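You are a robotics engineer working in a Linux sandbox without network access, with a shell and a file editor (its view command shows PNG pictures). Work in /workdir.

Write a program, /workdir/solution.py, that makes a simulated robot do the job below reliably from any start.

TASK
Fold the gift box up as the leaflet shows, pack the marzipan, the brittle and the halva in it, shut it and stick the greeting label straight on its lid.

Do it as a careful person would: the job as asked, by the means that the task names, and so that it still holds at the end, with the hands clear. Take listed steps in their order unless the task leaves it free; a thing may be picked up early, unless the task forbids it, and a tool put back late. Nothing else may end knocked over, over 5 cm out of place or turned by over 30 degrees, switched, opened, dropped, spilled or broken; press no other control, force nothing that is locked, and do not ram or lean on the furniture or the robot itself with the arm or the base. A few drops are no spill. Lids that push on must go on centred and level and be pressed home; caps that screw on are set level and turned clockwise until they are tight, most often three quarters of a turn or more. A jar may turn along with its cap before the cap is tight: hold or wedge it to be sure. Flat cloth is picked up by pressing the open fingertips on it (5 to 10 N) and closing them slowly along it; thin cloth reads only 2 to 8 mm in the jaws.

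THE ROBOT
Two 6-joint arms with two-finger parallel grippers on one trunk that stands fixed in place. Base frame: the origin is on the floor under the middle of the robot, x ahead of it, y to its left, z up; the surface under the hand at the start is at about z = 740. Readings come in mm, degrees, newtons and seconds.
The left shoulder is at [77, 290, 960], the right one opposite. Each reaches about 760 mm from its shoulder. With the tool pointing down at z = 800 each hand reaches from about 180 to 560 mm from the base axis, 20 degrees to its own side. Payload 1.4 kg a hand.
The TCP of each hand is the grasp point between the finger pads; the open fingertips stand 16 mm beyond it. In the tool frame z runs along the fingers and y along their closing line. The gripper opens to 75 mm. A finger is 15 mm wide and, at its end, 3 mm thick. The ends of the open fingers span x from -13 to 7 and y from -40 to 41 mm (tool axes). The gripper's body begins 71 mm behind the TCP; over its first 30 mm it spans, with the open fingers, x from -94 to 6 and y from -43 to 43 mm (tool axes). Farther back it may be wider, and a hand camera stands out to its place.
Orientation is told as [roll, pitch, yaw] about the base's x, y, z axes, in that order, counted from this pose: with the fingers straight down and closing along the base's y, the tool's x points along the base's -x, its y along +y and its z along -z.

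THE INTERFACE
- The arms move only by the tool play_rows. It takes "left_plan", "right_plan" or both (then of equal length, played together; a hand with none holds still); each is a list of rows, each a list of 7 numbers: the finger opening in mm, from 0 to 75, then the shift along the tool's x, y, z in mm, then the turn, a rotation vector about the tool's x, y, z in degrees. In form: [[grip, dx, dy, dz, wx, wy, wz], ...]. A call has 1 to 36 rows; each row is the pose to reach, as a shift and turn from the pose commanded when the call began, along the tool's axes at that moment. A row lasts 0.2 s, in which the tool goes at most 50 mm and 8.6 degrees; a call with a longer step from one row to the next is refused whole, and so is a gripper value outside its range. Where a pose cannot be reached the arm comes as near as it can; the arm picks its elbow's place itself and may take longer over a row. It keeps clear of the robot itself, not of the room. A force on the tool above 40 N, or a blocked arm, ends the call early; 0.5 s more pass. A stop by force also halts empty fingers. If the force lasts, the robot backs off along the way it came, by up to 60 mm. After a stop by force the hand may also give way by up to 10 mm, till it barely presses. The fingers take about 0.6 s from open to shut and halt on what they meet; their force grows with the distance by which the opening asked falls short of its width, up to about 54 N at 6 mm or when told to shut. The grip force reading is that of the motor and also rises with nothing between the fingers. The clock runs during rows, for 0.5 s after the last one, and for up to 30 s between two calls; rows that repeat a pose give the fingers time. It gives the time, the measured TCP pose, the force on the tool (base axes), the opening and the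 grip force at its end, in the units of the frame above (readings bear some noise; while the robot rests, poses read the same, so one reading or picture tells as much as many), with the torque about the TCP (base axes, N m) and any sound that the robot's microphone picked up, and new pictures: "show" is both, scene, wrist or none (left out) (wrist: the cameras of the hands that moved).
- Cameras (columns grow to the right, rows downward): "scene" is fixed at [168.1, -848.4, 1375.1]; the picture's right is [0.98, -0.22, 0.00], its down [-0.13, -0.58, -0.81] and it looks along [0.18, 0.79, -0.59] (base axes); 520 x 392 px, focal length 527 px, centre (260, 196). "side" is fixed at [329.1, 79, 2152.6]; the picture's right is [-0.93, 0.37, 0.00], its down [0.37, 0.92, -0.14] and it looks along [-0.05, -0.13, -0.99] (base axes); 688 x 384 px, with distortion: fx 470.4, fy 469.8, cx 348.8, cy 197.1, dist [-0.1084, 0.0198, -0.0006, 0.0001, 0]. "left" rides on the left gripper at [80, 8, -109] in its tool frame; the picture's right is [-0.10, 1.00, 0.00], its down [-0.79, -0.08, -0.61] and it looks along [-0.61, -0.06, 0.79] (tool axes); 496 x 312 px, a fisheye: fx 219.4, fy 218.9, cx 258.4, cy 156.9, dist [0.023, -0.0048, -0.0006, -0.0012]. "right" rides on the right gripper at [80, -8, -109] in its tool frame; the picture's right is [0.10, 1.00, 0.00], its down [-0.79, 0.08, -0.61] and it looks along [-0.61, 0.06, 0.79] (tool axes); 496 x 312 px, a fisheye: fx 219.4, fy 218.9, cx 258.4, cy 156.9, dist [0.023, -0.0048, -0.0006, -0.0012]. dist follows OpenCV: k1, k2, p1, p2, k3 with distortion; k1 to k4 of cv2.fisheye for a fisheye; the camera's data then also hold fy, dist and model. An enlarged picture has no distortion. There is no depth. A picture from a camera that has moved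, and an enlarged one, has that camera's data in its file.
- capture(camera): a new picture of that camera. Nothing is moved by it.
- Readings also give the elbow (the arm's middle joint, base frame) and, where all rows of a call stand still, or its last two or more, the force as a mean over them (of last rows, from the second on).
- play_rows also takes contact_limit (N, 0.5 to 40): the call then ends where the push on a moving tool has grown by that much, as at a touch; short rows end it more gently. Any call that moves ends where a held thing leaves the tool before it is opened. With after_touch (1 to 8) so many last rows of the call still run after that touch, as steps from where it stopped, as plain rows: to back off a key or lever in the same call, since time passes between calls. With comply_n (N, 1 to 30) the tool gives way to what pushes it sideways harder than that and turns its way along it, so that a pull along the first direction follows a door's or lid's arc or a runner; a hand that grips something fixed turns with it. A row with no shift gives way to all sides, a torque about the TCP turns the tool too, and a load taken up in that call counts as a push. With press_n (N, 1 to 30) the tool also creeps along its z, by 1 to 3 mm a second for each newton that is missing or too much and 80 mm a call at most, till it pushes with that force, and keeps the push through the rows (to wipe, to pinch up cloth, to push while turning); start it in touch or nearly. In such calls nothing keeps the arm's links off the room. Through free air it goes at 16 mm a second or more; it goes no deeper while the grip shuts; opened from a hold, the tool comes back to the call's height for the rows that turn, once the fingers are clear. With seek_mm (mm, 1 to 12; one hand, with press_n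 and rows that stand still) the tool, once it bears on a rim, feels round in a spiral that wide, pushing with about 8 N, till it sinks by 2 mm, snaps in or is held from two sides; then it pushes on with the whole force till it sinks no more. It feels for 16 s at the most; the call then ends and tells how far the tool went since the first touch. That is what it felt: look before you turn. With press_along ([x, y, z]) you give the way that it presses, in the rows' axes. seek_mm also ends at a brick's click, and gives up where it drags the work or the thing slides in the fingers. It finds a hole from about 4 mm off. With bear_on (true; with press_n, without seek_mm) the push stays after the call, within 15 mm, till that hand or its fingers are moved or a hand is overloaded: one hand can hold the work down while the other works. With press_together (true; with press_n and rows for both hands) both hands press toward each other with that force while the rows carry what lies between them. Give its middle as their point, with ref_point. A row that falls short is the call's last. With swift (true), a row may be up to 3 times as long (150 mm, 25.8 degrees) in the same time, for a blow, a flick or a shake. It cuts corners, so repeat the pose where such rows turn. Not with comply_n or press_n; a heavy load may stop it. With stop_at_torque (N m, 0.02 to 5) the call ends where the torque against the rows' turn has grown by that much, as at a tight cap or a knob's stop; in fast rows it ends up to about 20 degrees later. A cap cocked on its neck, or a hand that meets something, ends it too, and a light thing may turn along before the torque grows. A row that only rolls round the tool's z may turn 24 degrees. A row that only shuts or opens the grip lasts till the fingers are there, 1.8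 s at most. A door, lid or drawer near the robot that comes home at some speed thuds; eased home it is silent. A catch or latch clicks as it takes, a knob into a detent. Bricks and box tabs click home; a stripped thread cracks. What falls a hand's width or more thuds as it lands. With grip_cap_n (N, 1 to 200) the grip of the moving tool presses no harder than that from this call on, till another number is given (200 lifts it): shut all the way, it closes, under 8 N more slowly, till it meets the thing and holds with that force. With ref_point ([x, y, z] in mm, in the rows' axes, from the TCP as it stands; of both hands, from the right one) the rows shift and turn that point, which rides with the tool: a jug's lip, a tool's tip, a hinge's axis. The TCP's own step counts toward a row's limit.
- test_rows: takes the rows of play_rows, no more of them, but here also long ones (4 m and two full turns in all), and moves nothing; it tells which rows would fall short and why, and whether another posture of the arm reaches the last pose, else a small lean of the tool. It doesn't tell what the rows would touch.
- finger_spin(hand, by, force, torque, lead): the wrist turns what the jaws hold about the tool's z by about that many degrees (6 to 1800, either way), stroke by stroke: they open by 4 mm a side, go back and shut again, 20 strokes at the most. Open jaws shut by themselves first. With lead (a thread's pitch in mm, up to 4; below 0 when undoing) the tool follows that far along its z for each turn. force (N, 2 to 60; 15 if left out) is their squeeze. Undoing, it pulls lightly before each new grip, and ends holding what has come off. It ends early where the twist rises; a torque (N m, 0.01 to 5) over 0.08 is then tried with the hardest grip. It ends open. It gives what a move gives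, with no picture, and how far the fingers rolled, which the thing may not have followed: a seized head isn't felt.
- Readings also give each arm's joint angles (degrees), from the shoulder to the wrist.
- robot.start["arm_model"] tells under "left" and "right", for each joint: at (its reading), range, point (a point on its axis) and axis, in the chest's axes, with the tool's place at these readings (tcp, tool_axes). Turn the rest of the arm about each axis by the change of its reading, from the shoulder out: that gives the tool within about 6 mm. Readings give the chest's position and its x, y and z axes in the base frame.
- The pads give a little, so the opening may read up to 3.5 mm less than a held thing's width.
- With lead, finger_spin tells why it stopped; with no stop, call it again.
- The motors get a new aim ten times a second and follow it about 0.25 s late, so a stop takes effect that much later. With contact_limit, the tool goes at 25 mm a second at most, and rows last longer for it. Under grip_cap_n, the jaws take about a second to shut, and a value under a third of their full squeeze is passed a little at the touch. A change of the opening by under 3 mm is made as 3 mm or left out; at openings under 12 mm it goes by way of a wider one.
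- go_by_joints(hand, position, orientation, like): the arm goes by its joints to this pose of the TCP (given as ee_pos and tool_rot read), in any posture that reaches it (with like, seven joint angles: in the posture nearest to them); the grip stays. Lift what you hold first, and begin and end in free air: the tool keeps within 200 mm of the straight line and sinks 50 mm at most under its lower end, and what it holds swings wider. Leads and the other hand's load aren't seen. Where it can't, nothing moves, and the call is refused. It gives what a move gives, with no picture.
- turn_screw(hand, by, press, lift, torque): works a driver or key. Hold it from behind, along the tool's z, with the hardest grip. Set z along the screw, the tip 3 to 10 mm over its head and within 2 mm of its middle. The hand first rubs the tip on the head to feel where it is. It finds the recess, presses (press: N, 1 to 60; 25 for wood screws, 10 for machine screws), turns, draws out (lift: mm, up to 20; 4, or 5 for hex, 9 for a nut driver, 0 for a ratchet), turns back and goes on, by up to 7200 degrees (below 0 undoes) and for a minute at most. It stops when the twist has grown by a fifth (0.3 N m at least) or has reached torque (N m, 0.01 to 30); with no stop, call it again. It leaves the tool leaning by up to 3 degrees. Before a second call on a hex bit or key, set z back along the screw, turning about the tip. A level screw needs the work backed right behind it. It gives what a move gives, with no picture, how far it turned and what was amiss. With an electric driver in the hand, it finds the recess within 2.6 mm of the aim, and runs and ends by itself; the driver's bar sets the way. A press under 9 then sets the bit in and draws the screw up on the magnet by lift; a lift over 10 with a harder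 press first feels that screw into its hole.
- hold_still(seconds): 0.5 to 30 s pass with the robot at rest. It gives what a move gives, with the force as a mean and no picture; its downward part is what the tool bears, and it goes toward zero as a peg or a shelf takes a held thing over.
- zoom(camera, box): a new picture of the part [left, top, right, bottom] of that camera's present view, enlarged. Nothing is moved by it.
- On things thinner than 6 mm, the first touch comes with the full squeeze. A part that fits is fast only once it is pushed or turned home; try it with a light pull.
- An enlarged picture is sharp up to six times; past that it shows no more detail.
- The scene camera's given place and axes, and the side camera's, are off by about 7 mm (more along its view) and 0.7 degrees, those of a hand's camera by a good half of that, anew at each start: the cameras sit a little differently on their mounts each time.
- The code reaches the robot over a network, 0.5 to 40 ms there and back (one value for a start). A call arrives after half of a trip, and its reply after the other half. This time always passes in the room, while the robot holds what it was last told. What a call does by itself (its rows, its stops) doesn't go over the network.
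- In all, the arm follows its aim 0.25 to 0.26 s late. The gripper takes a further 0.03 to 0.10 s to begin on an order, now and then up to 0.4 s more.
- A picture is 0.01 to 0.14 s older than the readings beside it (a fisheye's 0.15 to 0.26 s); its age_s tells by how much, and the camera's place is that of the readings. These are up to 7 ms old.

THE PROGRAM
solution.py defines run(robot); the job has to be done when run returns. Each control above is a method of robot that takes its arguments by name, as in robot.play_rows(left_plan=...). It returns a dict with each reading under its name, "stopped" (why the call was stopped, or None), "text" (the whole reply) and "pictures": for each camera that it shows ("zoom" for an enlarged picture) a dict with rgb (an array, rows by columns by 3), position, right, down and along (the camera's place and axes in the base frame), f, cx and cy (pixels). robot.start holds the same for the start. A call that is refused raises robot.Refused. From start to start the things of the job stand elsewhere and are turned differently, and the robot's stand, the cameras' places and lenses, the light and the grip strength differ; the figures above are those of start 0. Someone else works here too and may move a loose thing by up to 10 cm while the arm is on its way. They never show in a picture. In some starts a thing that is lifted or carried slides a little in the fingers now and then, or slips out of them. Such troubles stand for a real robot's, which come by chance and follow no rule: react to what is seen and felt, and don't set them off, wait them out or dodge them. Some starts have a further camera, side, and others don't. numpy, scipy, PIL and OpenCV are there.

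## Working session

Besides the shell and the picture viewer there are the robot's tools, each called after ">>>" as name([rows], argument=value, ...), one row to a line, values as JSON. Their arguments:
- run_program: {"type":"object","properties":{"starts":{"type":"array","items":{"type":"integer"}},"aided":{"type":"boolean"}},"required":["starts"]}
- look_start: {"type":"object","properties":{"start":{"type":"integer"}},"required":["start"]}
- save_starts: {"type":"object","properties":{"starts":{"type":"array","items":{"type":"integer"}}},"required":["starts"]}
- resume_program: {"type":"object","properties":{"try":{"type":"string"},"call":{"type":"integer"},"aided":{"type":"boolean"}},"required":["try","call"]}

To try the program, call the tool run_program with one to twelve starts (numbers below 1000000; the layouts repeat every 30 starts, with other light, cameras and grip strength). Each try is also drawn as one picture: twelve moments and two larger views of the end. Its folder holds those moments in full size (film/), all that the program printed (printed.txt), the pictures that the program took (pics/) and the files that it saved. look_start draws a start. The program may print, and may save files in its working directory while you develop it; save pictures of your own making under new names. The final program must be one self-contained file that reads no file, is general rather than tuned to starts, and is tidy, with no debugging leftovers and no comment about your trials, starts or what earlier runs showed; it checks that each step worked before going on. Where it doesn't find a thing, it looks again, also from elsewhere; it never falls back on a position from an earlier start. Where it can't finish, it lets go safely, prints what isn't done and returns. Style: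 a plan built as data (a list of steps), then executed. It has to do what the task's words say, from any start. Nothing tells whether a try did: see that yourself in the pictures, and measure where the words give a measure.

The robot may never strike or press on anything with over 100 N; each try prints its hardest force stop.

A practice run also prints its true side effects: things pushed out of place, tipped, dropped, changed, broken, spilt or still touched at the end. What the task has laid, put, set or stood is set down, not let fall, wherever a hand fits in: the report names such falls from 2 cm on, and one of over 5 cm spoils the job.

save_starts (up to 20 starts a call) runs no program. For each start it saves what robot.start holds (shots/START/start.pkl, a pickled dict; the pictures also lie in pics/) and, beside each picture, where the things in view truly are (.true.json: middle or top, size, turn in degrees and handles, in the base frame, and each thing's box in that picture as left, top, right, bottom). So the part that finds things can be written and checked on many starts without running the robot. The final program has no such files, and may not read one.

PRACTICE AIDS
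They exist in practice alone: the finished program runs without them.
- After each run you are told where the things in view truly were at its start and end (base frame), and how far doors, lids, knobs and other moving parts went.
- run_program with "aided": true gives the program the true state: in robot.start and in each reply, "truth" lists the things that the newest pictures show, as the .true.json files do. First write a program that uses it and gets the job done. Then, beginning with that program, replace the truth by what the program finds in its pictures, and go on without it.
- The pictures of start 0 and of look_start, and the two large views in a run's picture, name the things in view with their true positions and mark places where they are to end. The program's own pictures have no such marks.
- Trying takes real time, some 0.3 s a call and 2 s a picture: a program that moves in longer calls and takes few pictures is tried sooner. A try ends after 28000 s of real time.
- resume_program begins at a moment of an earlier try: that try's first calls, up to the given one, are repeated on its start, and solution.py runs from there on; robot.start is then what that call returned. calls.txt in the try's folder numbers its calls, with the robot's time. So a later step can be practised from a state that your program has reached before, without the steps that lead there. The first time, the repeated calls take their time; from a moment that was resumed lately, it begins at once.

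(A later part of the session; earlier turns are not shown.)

```bash
cd /workdir/dev; for f in bars core nav place; do echo "#### $f"; cat $f.py; done
```

```text
#### bars
SIZE=dict(marzipan=(100,32,18),brittle=(75,42,17),halva=(60,46,18),label=(85,60,.2))
SWEETS=('marzipan','brittle','halva')
BOARD_Z=748.; LABEL_Z=815.
def colour_of(v,name):
    """How much each pixel looks like this thing, from 0 to 1."""
    r,g,b=np.log(v.smooth+6).transpose(2,0,1)
    if name=='label': return b/.8
    red,blue=(tint-np.median(tint[v.grey]) for tint in (r-g,b-g))
    fit=dict(halva=np.minimum(blue+red/4,(blue-red)/2)/.2-.35,marzipan=np.minimum(red+blue-.1,red-.05)/.3,brittle=np.minimum(red-blue-.47,.45-red-blue)/.35)[name]
    return np.clip(fit,0,1)*(v.smooth[...,1]<225)
def cuboid_edges(size):
    """Points on the edges of a block that stands on the origin, each with the normals of its two faces."""
    rows=[]; half=np.array(size)/2
    for along,a,b in (np.roll(np.eye(3),k,0) for k in range(3)):
        for n,m in ((a,b),(a,-b),(-a,b),(-a,-b)):
            rows+=[((n+m+t*along)*half+[0,0,half[2]],n,m,along) for t in np.linspace(-.85,.85,int(half@along/2))]
    return np.array(rows).transpose(1,0,2)
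def fit_block(v,name,T,spread=(12,12,.01,.01,.01,10),reaches=(14,8,4,3)):
    """Moves a block onto its outline in the picture. Returns its pose, the share of the outline that fits, and the share in view."""
    P,A,B,D=cuboid_edges(SIZE[name]); colour=colour_of(v,name); x=np.zeros(6)
    for reach in reaches:
        G=T@delta(x); sight=tf(inv(G),v.eye)-P; rim=((sight*A).sum(1)>0)!=((sight*B).sum(1)>0)
        u=v.px(tf(G,P)); n=(v.px(tf(G,P+D))-u)[:,::-1]*[1,-1]; n/=np.linalg.norm(n,axis=1)[:,None]+1e-9
        n*=np.sign(((v.px(tf(G,P+A+B))-u)*n).sum(1))[:,None]; use=rim&(sample(v.free,u[:,None])[:,0]>.99)
        if use.sum()<12: return G,0,0
        t=np.arange(-reach-3,reach+3.1,.5); line=u[use,None]+t[None,:,None]*n[use,None]; c,rgb=(np.nan_to_num(sample(m,line)) for m in (colour,v.smooth))
        step=np.linalg.norm(rgb[:,4:-8]-rgb[:,8:-4],axis=2); step/=np.linalg.norm(rgb[:,2:-10]+rgb[:,10:-2],axis=2)/2+20
        inside=np.clip(2*(np.max([c[:,:-12],c[:,2:-10],c[:,4:-8]],0)-c[:,12:]),0,1)
        off,top=peak(5*step*inside*np.exp(-.5*(t[6:-6]/reach)**2),t[6:-6]); goal=u[use]+off[:,None]*n[use]
        x,r,_=robust_fit(lambda x:((v.px(tf(T@delta(x),P[use]))-goal)*n[use]).sum(1)*(top>.15),x,max(.7,reach/4),2,2/np.array(spread))
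    return T@delta(x),np.mean((top>.15)&(np.abs(r)<1.5)),use.sum()/rim.sum()
def place_block(v,colour,name,middle):
    """The pose near a patch of its colour at which a block's rim and near sides cover most of that colour, and its surroundings least."""
    P,A,B,_=cuboid_edges(SIZE[name]); top=A[:,2]+B[:,2]>0; P,out=P[top][::2],(A+B-[0,0,1])[top][::2]; height=np.array([0,0,SIZE[name][2]])
    steps=np.arange(-1,1.01,.1)*SIZE[name][0]*.6; shifts=np.array([(x,y,0) for x in steps for y in steps]); best=(-np.inf,)
    for yaw in range(0,180,12):
        T=planar(*middle[:2],yaw,middle[2]); near=(out@tf(inv(T),v.eye)>30)[:,None]
        points=np.vstack([P-2*out,np.where(near,P-height/2,P-2*out),P+9*out-near*height])
        score=np.nan_to_num(sample(colour,v.px(tf(T,points)+shifts[:,None])))@np.repeat([1,1,-1],len(P))
        best=max(best,(score.max(),*(middle+shifts[np.argmax(score)])[:2],yaw))
    return planar(*best[1:],middle[2])
def find_block(v,name,z,x=(150,800),y=(-150,620)):
    """The likeliest pose of a sweet that lies at this height, and how well it fits."""
    length,width,height=SIZE[name]; grid=np.stack(np.meshgrid(np.arange(*x,2.),np.arange(*y,2.),z+height),-1)[:,:,0]
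    ahead=(grid-v.eye)@v.C[:3,2]>.2*np.linalg.norm(grid-v.eye,axis=2); colour=colour_of(v,name)*v.free
    mask=(np.nan_to_num(sample(colour,v.px(grid)))*ahead>.45).astype(np.uint8); found=[(None,0)]
    for outline in cv2.findContours(cv2.morphologyEx(mask,cv2.MORPH_CLOSE,np.ones((9,9))),cv2.RETR_EXTERNAL,cv2.CHAIN_APPROX_SIMPLE)[0]:
        centre,(a,b),_=cv2.minAreaRect(outline*2)
        if .1<a*b/length/width<3.5:
            T=place_block(v,cv2.blur(colour,(3,3)),name,np.array([centre[0]+x[0],centre[1]+y[0],z]))
            T,share,shown=fit_block(v,name,T,(12,12,.01,.01,.01,10),(10,6,4,3)); found.append((T,share*shown*min(1,360/np.linalg.norm(T[:3,3]-v.eye))**1.5))
    return max(found,key=lambda f:f[1])
def find_label(v):
    """The likeliest pose of the bright label on its dark feeder, and how well it fits."""
    x,y=np.meshgrid(np.arange(150,800,4.),np.arange(-720,0,4.)); grid=np.stack([x,y,0*x+LABEL_Z],-1); u=v.px(grid)
    shown=((grid-v.eye)@v.C[:3,2]>.2*np.linalg.norm(grid-v.eye,axis=2))&(sample(v.free,u)>.9); shown=shown.astype(np.float32)
    light=np.nan_to_num(sample(np.log(v.smooth.mean(2)+10),u))*shown; a,b=np.meshgrid(*[np.arange(-124,125,4.)]*2); best=(-1,)
    def mean(image,mask): return cv2.filter2D(image,-1,(mask/mask.sum()).astype(np.float32),borderType=cv2.BORDER_CONSTANT)
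    for yaw in range(-60,61,10):
        si,co=sincos(yaw); along,across=co*a+si*b,np.abs(co*b-si*a)
        label=(np.abs(along)<39)&(across<27); feeder=(along>-14)&(along<92)&(across<53)&((along>47)|(across>34))
        seen=[mean(shown,m)+1e-3 for m in (label,feeder)]; level=[mean(light,m)/n for m,n in zip((label,feeder),seen)]
        rough=[np.sqrt(np.maximum(0,mean(light**2,m)/n-l**2)) for m,n,l in zip((label,feeder),seen,level)]
        score=(level[0]-level[1]-rough[0]-rough[1])*seen[0]*seen[1]; k=np.argmax(score)
        best=max(best,(score.flat[k],x.flat[k],y.flat[k],yaw))
    T,share,shown=fit_block(v,'label',planar(*best[1:],LABEL_Z),reaches=(8,5,3,3))
    return T,share*shown*np.clip(best[0]/.15,0,1)
#### core
S=dict(left=1,right=-1); LR=dict(left='L',right='R'); OTHER=dict(left='right',right='left')
OPEN=75; TABLE=740.; CARD_Z=741.5
CREASE=.0138
class Trouble(Exception):
    """A step did not go as planned."""
def sincos(a): return np.sin(np.radians(a)),np.cos(np.radians(a))
def axes(z,x):
    z=np.array(z,float)/np.linalg.norm(z); x=np.array(x,float); x=x-z*(x@z); x/=np.linalg.norm(x)
    return np.stack([x,np.cross(z,x),z],1)
def hand(h,lean,pitch=0,yaw=0):
    """Tool axes: leaning outward, pitched (below 0 the fingers point ahead), and turned so that the camera goes outward."""
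    return Rx(-S[h]*lean)@Ry(pitch)@Rz(-S[h]*yaw)@R0
def up(T,z): return planar(0,0,0,z)@T
def back_off(T,d): return T@planar(0,0,0,-d)
def yaw_of(T): return np.degrees(np.arctan2(T[1,0],T[0,0]))
def place_of(T): return np.array([*T[:2,3],yaw_of(T)])
def finger_points(gap):
    z=np.linspace(15,-50,27); edge=np.interp(-z,[-15,-6,15,30,40,43],[-4,-14,-35,-55,-75,-94]); thick=np.interp(-z,[-15,0,12,30,50],[3,5.3,7.6,15,24])
    P=np.vstack([np.c_[edge,0*z+3,z],np.c_[0*z+6,thick,z]])+[0,gap/2,0]
    return np.vstack([P,P*[1,-1,1]])
def touch(F,panel,R,spot,side=-1,gap=0):
    """The tool's pose with its tip at a spot of a panel and the fingers just touching the outer (-1) or inner (1) face."""
    T=at([*spot,0],F[:3,:3].T@R); P=tf(T,finger_points(gap))
    T[2,3]+=side*(HALF_T-(P[outside(panel,P)<.5,2]*side).min())
    return F@T
class Core:
    def __init__(s,robot):
        s.robot=robot; s.bot=Bot(robot); s.arm=s.bot.arm; s.B=planar(350,-30,0,CARD_Z); s.ang={n:0. for n in NAMES}
        s.frame={}; s.packed={}; s.calibrated=False; s.label=None; s.sweets={}; s.locked=set(); s.creased=set(); s.peeled=s.laid=s.labelled=False; s.holding=set(); s.error=(8,3.5)
    def move(s,**k): return s.bot.move(**k)
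    def view(s,camera):
        p=s.robot.capture(camera=camera)['pictures'][camera]; hands=[(a.pose(),a.gap,h==camera) for h,a in s.arm.items()]
        if camera not in H: return View(p,camT(p),hands,None,(8,.8))
        a=s.arm[camera]; return View(p,a.camera(p),hands,tf(a.pose(),TIP),s.error)
    def look(s,*hs,scan={},moved=None,must=True):
        """Finds the box afresh with these hands' cameras; scan: hinges that have been worked, with the range they may be in."""
        views=[s.view(h) for h in hs]; moved=moved or ((3,3,1) if s.holding else (10,10,3))
        square=[part+LR[h] for h in s.locked for part in ('outer','earF','earB')]+['front','back']*(len(s.locked)==2); s.ang.update(dict.fromkeys(square,89.8))
        spread={n:2. for n in NAMES if s.ang[n]>5 and n not in square}; spread.update({n:12. for n in scan})
        def fit(B,reaches):
            f=Fit(views,B,s.ang).refine(spread,moved,reaches)
            for n,(low,high) in scan.items(): f.scan(n,low,high)
            return f.refine({**spread,**{n:5. for n in scan}},(3,3,1),(6,4,2.5)) if scan else f
        f=fit(s.B,(14,8,5,3,2.5))
        if f.share<.8 and must:
            f=max([f]+[fit(B,(20,12,8,5,3,2.5)) for B in search(views,s.B,s.ang,24 if s.holding else 120,10 if s.holding else 35,3)],key=Fit.score)
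        s.seen(hs,f)
        if must: s.expect(f.sound(),'the box is not to be made out')
        elif not f.sound() or f.share<.75 and max(apart(E@f.B,s.frame[h])[0] for h,E in zip(hs,f.shifts))>16: return f
        s.frame={h:E@inv(s.B)@f.B for h,E in s.frame.items()}|{h:E@f.B for h,E in zip(hs,f.shifts)}; s.B,s.ang=f.B,f.ang
        return f
    def seen(s,hs,f): pass
    def shift_box(s,place): s.frame={h:E@inv(s.B)@place for h,E in s.frame.items()}; s.B=place
    def home_pose(s,h,spot=(-25,160,185)):
        """Where a hand waits beside the box and looks at it, not too close to its own shoulder."""
        T=s.B@at(np.multiply(spot,[1,S[h],1]),hand(h,15,0,75))
        T[0,3]=max(T[0,3],77+np.sqrt(max(0,255**2-(S[h]*T[1,3]-290)**2)))
        return T
    def laden(s,h): return h in s.bot.carrying or h=='right' and s.peeled
    def home(s,*hs):
        s.move(mm=35,deg=7,hold=2,**{h:(s.home_pose(h),None if s.laden(h) else OPEN) for h in hs})
        for h in hs:
            if s.arm[h].lost: s.bot.resync(h)
    def park(s,h): s.move(mm=35,deg=7,**{h:s.home_pose(h,(-25,235,190))})
    def survey(s,**scan):
        free=[h for h in H if h not in s.holding]; s.home(*free)
        return s.look(*free,scan=scan)
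    def aim(s,grip=0,**poses):
        """Goes to these poses (box frame, the last near the work) and measures there how the box lies for each hand."""
        s.move(mm=35,deg=7,hold=2,**{h:[(s.frame[h]@T,grip) for T in Ts] for h,Ts in poses.items()})
        s.look(*poses,must=False)
    def hold(s,h,spot,R,force=11,gap=0):
        """Pins the card to the table with the fingertips."""
        T=at(spot,R)
        if h in s.holding: s.holding.remove(h); s.move(mm=25,**{h:[s.arm[h].goal,up(s.arm[h].goal,30)]})
        else: s.move(mm=35,deg=7,**{h:(s.frame[h]@up(T,110),gap)})
        s.aim(gap,**{h:[up(T,30)]}); T=s.frame[h]@T
        s.move(mm=8,hold=2,**{h:[(up(T,10),gap),(T,gap),(T,gap,[0,0,-6])]}); e=s.bot.err(h)[2]; T=up(T,e)
        s.move(mm=8,**{h:[(up(T,2),gap,[0,0,-6]),(T,gap,[0,0,-force])]}); s.holding.add(h); print('   hold',round(e,1),round(s.bot.err(h)[2],1),ints(s.bot.r[h+'_wrist_force']))
    def let_go(s,h):
        if h in s.holding:
            T=s.arm[h].goal; s.holding.remove(h); gap=s.arm[h].grip or 30*(s.arm[h].gap>1)
            s.move(mm=25,kw=dict(grip_cap_n=200),**{h:[T,(T,gap),(T,gap),back_off(T,15),up(back_off(T,70),50)]})
    def stroke(s,h,panel,keys,spot,side=-1,push=1.,gap=0):
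        """Waypoints (box frame) that swing a panel through keys of (angle, lean, pitch, yaw), with the force its crease takes."""
        keys=np.c_[keys,np.broadcast_to(spot,(len(keys),2))]; p=PANELS[panel]; way=[]; width=np.ptp(p['poly']@p['axis'][:2])
        for t in np.linspace(0,len(keys)-1,int(np.abs(np.diff(keys[:,0])).sum()/9)+2):
            a,*turn,x,y=[np.interp(t,range(len(keys)),k) for k in keys.T]; F=frames({**s.ang,panel:a})[panel]
            radius=np.linalg.norm(np.cross([x,y,0]-p['piv'],p['axis'])); bend=max(0,min(a-s.ang[panel],max(.45*a,15))) if side<0 else -15
            way.append((touch(F,panel,hand(h,*turn),(x,y),side,gap),gap,F[:3,2]*push*CREASE*width*bend/radius))
        return way[:1]*2+way
    def follow(s,ways,**k):
        return s.move(**{'mm':10,**k},**{h:[(s.frame[h]@w[0],w[1],s.frame[h][:3,:3]@(w[2] if len(w)>2 else np.zeros(3))) for w in way] for h,way in ways.items()})
    def insist(s,h,T,gap,force,most=28):
        """Pushes ever harder along a waypoint's force. Returns whether the fingertips have got there."""
        along=force/np.linalg.norm(force)
        for push in np.arange(np.linalg.norm(force)+3,most,3):
            s.follow({h:[(T,gap,along*push)]},hold=3); print('   insist',round(push),ints(s.bot.err(h)),ints(s.bot.r[h+'_wrist_force']))
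            if s.frame[h][:3,:3]@along@s.bot.err(h)>-2: return True
        return False
    def expect(s,ok,otherwise):
        if not ok: raise Trouble(otherwise)
    def gripping(s,what,*hs): s.expect(min(s.arm[h].gap for h in hs)>.8,what+' is not in the jaws')
    def wait(s,seconds): s.bot.take(s.robot.hold_still(seconds=seconds))
    # ---- finding the blank and calibrating the arms on it
    def find_blank(s):
        views=[s.view(c) for c in s.robot.start['pictures']]
        fits=[Fit(views,B,s.ang).refine({},(15,15,5),(24,16,10,6,4,2.5)) for B in search(views,planar(350,-30,0,CARD_Z),s.ang,220,45,2)]
        f=max(fits,key=Fit.score)
        s.expect(f.sound(),'the blank is not to be made out')
        s.B=f.B; s.frame={h:s.B for h in H}; s.least_x=s.B[0,3]-65-.9*abs(yaw_of(s.B))
    def calibrate(s):
        """Looks at the flat blank from several postures and fits each arm's joint offsets and camera mount."""
        x,y=np.clip(s.B[0,3]+50,340,420),s.B[1,3]*.7; shots={h:[] for h in H}
        s.move(mm=35,deg=7,**{h:T_(a.pose()[:3,:3],np.r_[a.pose()[:2,3],max(a.pose()[2,3],950)]) for h,a in s.arm.items()})
        for dx,dy,z,*turn in ((-20,150,930,10,0,0),(20,120,870,0,-25,-20),(-30,170,860,48,5,0),(30,180,875,30,-25,25),(-40,150,885,20,-5,85),(10,165,845,20,0,10)):
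            s.move(mm=35,deg=7,hold=3,**{h:(T_(hand(h,*turn),[x+dx,y+S[h]*dy,z]),OPEN) for h in H})
            for h,a in s.arm.items():
                v=s.view(h); f=Fit([v],s.B,s.ang).refine({},(.01,.01,.01),(26,18,12,8,5,3,2.5))
                if f.sound(): shots[h].append((a.q.copy(),a.bend(a.q,a.lag())-a.off,inv(a.K.fk(a.q))@camT(v.p),inv(f.shifts[0]@s.B)@v.C,np.abs(a.qc-a.q),v.p))
        s.expect(min(map(len,shots.values()))>3,'too few views of the blank')
        mounts={h:fit_mount([t[5] for t in shots[h]],shots[h][0][2],OPEN) for h in H}
        def misses(x):
            out=[]
            for h,own in zip(H,x[3:].reshape(2,12)):
                out.append(np.linalg.cholesky(mounts[h][1]).T@(own[6:]-mounts[h][0]))
                for q,bend,X,C,_,_ in shots[h]:
                    model=s.arm[h].K.fk(q+bend+own[:6]); true=s.B@planar(*x[:3])@C@inv(X@delta(own[6:]))
                    out.append(np.r_[tf(true,TIP)-tf(model,TIP),logR(true[:3,:3]@model[:3,:3].T)*4])
            return np.ravel(out)*2
        own=np.r_[1/np.array([1,1.2,1.2,2,1.5,2]),np.zeros(6)]
        x,r,_=robust_fit(misses,np.r_[np.zeros(9),mounts['left'][0],np.zeros(6),mounts['right'][0]],2,3,np.r_[1/6,1/6,1,own,own])
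        s.expect(np.percentile(np.abs(r),90)<14,'the views of the blank disagree')
        for h,own in zip(H,x[3:].reshape(2,12)):
            a=s.arm[h]; a.off,a.mount=own[:6],own[6:]; a.goal=a.pose(); a.dead=(DEAD+np.median([t[4] for t in shots[h]],0))/2
        s.B=s.B@planar(*x[:3]); s.frame={h:s.B for h in H}; s.error=(4,1.2); s.calibrated=True
#### nav
@lru_cache
def hand_cloud(gap):
    pairs=[(part[:,None]+part[None]).reshape(-1,3)/2 for part in hand_parts(gap)]
    wrist=[(-44+60*c,60*si,z) for si,c in zip(*sincos(np.arange(0,360,45))) for z in (-165,-220)]
    return np.unique(np.vstack(pairs+[wrist,np.linspace((0,0,-125),(70,0,-122),4)]).round(),axis=0)
def slab(T,length,width): return tf(T,[(x,y,0) for x in np.linspace(-length/2,length/2,int(length/18)+2) for y in np.linspace(-width/2,width/2,int(width/18)+2)])
class Travel(Core):
    def blocks(s):
        """The tops of the label, its feeder and the sweets, as far as they have been found: pose, length and width."""
        feeder=[] if s.label is None else [(s.label@planar(40,0,0),120,118),(s.label,85,60)]
        return feeder+[(up(T,SIZE[n][2]),*SIZE[n][:2]) for n,T in s.sweets.items()]
    def obstacles(s):
        """Points on top of everything that stands on the table."""
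        F=stack(s.B,s.ang)
        return np.vstack([carry(F,RIM[::5],RIM_PANEL[::5]),carry(F,INNER,INNER_PANEL)]+[slab(*block) for block in s.blocks()])
    def room(s,poses,gap,load=()):
        """The least clearance of the hand, and of what it carries, in these poses."""
        tops=s.obstacles(); cloud=np.vstack([hand_cloud(gap),*load]); least=[]
        for T in poses:
            P=tf(T,cloud); P=P[P[:,2]<tops[:,2].max()+40]; near=tops[np.linalg.norm(tops[:,:2]-T[:2,3],axis=1)<300]
            d=P[:,None]-near; d[...,2]=np.maximum(d[...,2],0)
            least.append(min(np.sqrt((d*d).sum(2).min(initial=1600)),(P[:,2]-TABLE+15).min(initial=40)))
        return np.array(least)
    def posture(s,h,T):
        a=s.arm[h]; bearing=np.degrees(np.arctan2(S[h]*T[1,3]-300,T[0,3]-60))
        return min((a.K.ik(T,[15-bearing,45,75,50,90,roll],50,3.5) for roll in (-50,50)),key=lambda t:t[1])
    def strain(s,h,*poses,spare=10):
        """A cost for poses that lie beyond the arm's reach, or close to the robot's body, the label feeder or the sweets."""
        costs=[]
        for T in poses:
            q,miss=s.posture(h,T); near=99
            for top,*size in s.blocks():
                P=tf(inv(top)@T,hand_cloud(0)); near=min(near,np.c_[np.abs(P[:,:2])-np.divide(size,2),P[:,2]].max(1).min())
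            costs.append(25*miss+2*max(0,18-body_room(T))+4*max(0,q[2]-145)+5*max(0,spare-near))
        return max(costs)
    def in_reach(s,h,T):
        return h+' hand would fall short' not in s.robot.test_rows(**{h+'_plan':[as_row(s.arm[h].cmd,T,0)]})
    def travel(s,h,goal,grip=None,load=(),mm=35):
        """Goes to a pose by the lowest way that is clear of the things on the table, turning the joints evenly."""
        a=s.arm[h]; grip=a.grip if grip is None else grip; ways=[]
        def raised(T,z): return up(T,max(0,z-tf(T,TIP)[2]))
        for z in (0,830,880,930,1010):
            for beside in ([],[s.B@at([-50,S[h]*240,95],hand(h,0,-20))]):
                stops=[a.goal]+[raised(T,z) for T in [a.goal]+beside+[goal]]+[goal]; qs=[s.posture(h,T)[0] for T in stops]
                way=[a.K.fk(q) for p,n in zip(qs,qs[1:]) for q in np.linspace(p,n,int(np.abs(n-p).max()/5)+2)[1:] if np.abs(n-p).max()>.1]
                room=s.room([a.goal]+way+[goal],max(grip,a.gap),load); ends=np.minimum(np.linalg.norm([T[:3,3]-a.goal[:3,3] for T in [a.goal]+way+[goal]],axis=1)/4+room[0],
                     np.linalg.norm([T[:3,3]-goal[:3,3] for T in [a.goal]+way+[goal]],axis=1)/4+room[-1])
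                ways.append(((room-np.minimum(22,.7*ends)).min(),way))
                if ways[-1][0]>=0: break
            if ways[-1][0]>=0: break
        margin,way=max(ways,key=lambda w:w[0])
        if margin<0: print('   tight way',h,round(margin))
        s.move(mm=mm,deg=8,hold=2,**{h:[(T,grip) for T in way[:-1]+[goal]]})
LOOKOUTS=dict(left=[(400,310,910),(400,430,900),(400,200,900),(530,330,890),(290,330,900)],right=[(430,-420,960),(430,-500,960),(430,-320,960),(500,-450,930),(350,-450,960)])
class Finding(Travel):
    def hunt(s,*names):
        """Looks over the table from one place after another till it has seen these things. Returns their poses."""
        found={n:(None,0) for n in names}; sought={h:[n for n in names if (n=='label')==(h=='right')] for h in H}
        for k in range(5):
            hs=[h for h in H if any(found[n][1]<.65 for n in sought[h])]; goals={h:at(LOOKOUTS[h][k],hand(h,0,-15,70)) for h in hs}
            if s.label is None and hs:
                s.move(mm=35,deg=7,hold=2,**{h:[(up(s.arm[h].goal,max(0,930-s.arm[h].goal[2,3])),OPEN),(goals[h],OPEN)] for h in hs})
            for h in hs:
                if s.label is not None: s.travel(h,goals[h],OPEN)
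                v=s.view(h)
                for n in sought[h]:
                    found[n]=max(found[n],find_label(v) if n=='label' else find_block(v,n,BOARD_Z-2,(150,800),(-150,560)),key=lambda f:f[1])
            if hs: print('   found',*[f'{n}={score:.2f}' for n,(_,score) in found.items()])
        for n,(_,score) in found.items(): s.expect(score>.4,'the %s is not to be found'%n)
        return {n:T for n,(T,_) in found.items()}
    def find_things(s):
        s.sweets=s.hunt(*SIZE); s.label=s.sweets.pop('label')
        places=np.array([T[:2,3] for T in s.sweets.values()]); row=np.linalg.svd(places-places.mean(0))[2][0]
        s.board=planar(*places.mean(0),np.degrees(np.arctan2(row[1],row[0])),BOARD_Z); s.check_things()
#### place
def rectangle(T,length,width): return tf(T,[(x,y,0) for x in np.linspace(-length/2,length/2,13) for y in np.linspace(-width/2,width/2,13) if length/2 in(x,-x) or width/2 in(y,-y)])
# The room that the work takes beside the box, clear of each neighbour: from x, to x, out to y (box frame).
FLAT=[(-124,124,153),(-63,63,232),(124,240,142),(240,302,84)]
ROOM=dict(
    flat=dict(feeder=FLAT+[(-20,170,235)],board=FLAT),
    lid=dict(feeder=[(-130,130,150)],board=[(-63,63,100)],sweets=[(-63,63,150)]),
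    walls=dict(feeder=[(-63,63,226),(-130,170,215)],board=[(-63,63,232)]),
    right=dict(feeder=[(-16,88,278)],board=[(-63,63,232)]),
    left=dict(feeder=[(-150,150,170)],board=[(-63,63,232),(-16,10,246)],sweets=[(-40,45,262)]))
class Placing(Finding):
    def clearance(s,places,room):
        near=dict(feeder=np.vstack([rectangle(s.label,85,60),rectangle(s.label@planar(40,0,0),120,118)]),board=rectangle(s.board,250,130),
                  sweets=np.vstack([rectangle(T,*SIZE[n][:2]) for n,T in s.sweets.items()]))
        least=np.full(len(places),99.); si,co=sincos(places[:,2:])
        for name,spans in room.items():
            dx,dy=near[name][:,0]-places[:,:1],near[name][:,1]-places[:,1:2]; x,y=co*dx+si*dy,np.abs(co*dy-si*dx)
            for x0,x1,out in spans:
                a,b=np.maximum(x0-x,x-x1),y-out; least=np.minimum(least,np.where((a>0)&(b>0),np.hypot(a,b),np.maximum(a,b)).min(1))
        return least
    def best_place(s,work,low,high,effort=None):
        """Where to put the box, with x between low and high, so that the work has room; None if it has that already."""
        now=place_of(s.B); low=max(low,s.least_x); high=max(low,high)
        places=np.array([now]+[(x,y,a) for x in np.arange(low,high+1,10) for y in range(-140,101,10) for a in range(-20,21,5)])
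        x,y,a=places.T; aside=np.abs(a-5)*2.5+np.abs(y+20)*.6 if work=='lid' else np.abs(a)*.6+np.abs(y)*.1+6*np.maximum(0,np.abs(a)-10)*(work=='walls')
        cost=3*np.maximum(0,28-s.clearance(places,ROOM[work]))+3*np.maximum(0,4-s.clearance((places+now)/2,dict(board=ROOM[work]['board'])))
        cost+=aside+(x-low)*.2+np.abs(x-np.clip(x,low-8,high+8))*5+np.maximum(0,364+1.3*np.abs(a)-x)*1.2
        cost[0]-=14; best=np.argmin(cost)
        if effort: best=min(np.argsort(cost)[:50],key=lambda i:cost[i]+effort(planar(*places[i],CARD_Z)))
        return planar(*places[best],CARD_Z) if best else None
    def fetch_box(s):
        """Slides the box back if the work has pushed it far out."""
        if s.B[0,3]>438: s.slide_box('walls',375,400)
    def slide_box(s,work,low,high):
        """Takes the box by its front wall, which also sets that wall upright, and slides it to where the next work has room."""
        place=s.best_place(work,low,high)
        if place is None and s.locked: return
        if place is None: place=s.B
        print('   to',ints([*place[:2,3],yaw_of(place)]))
        h='right' if place[1,3]+s.B[1,3]<0 else 'left'
        for g in H: s.let_go(g)
        s.survey(); s.park(OTHER[h]); wall=max(91*bool(s.locked),s.ang['front'])
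        def grip(depth): return frames({'front':wall})['front']@at([-XL+depth,S[h]*42,0],Ry(-90)@hand(h,15,0,90))
        s.aim(30,**{h:[grip(-70),grip(-20)]}); s.follow({h:[(grip(24),30),(grip(24),0)]},hold=2,kw=dict(grip_cap_n=25)); s.gripping('the front wall',h)
        wall=91; s.follow({h:[(grip(24),0)]}); s.shift_box(place)
        s.follow({h:[(grip(24),0)]},mm=12,deg=3,hold=2); s.follow({h:[(grip(24),30)]*3+[(grip(-60),30)]},mm=20,kw=dict(grip_cap_n=200)); s.survey()
```

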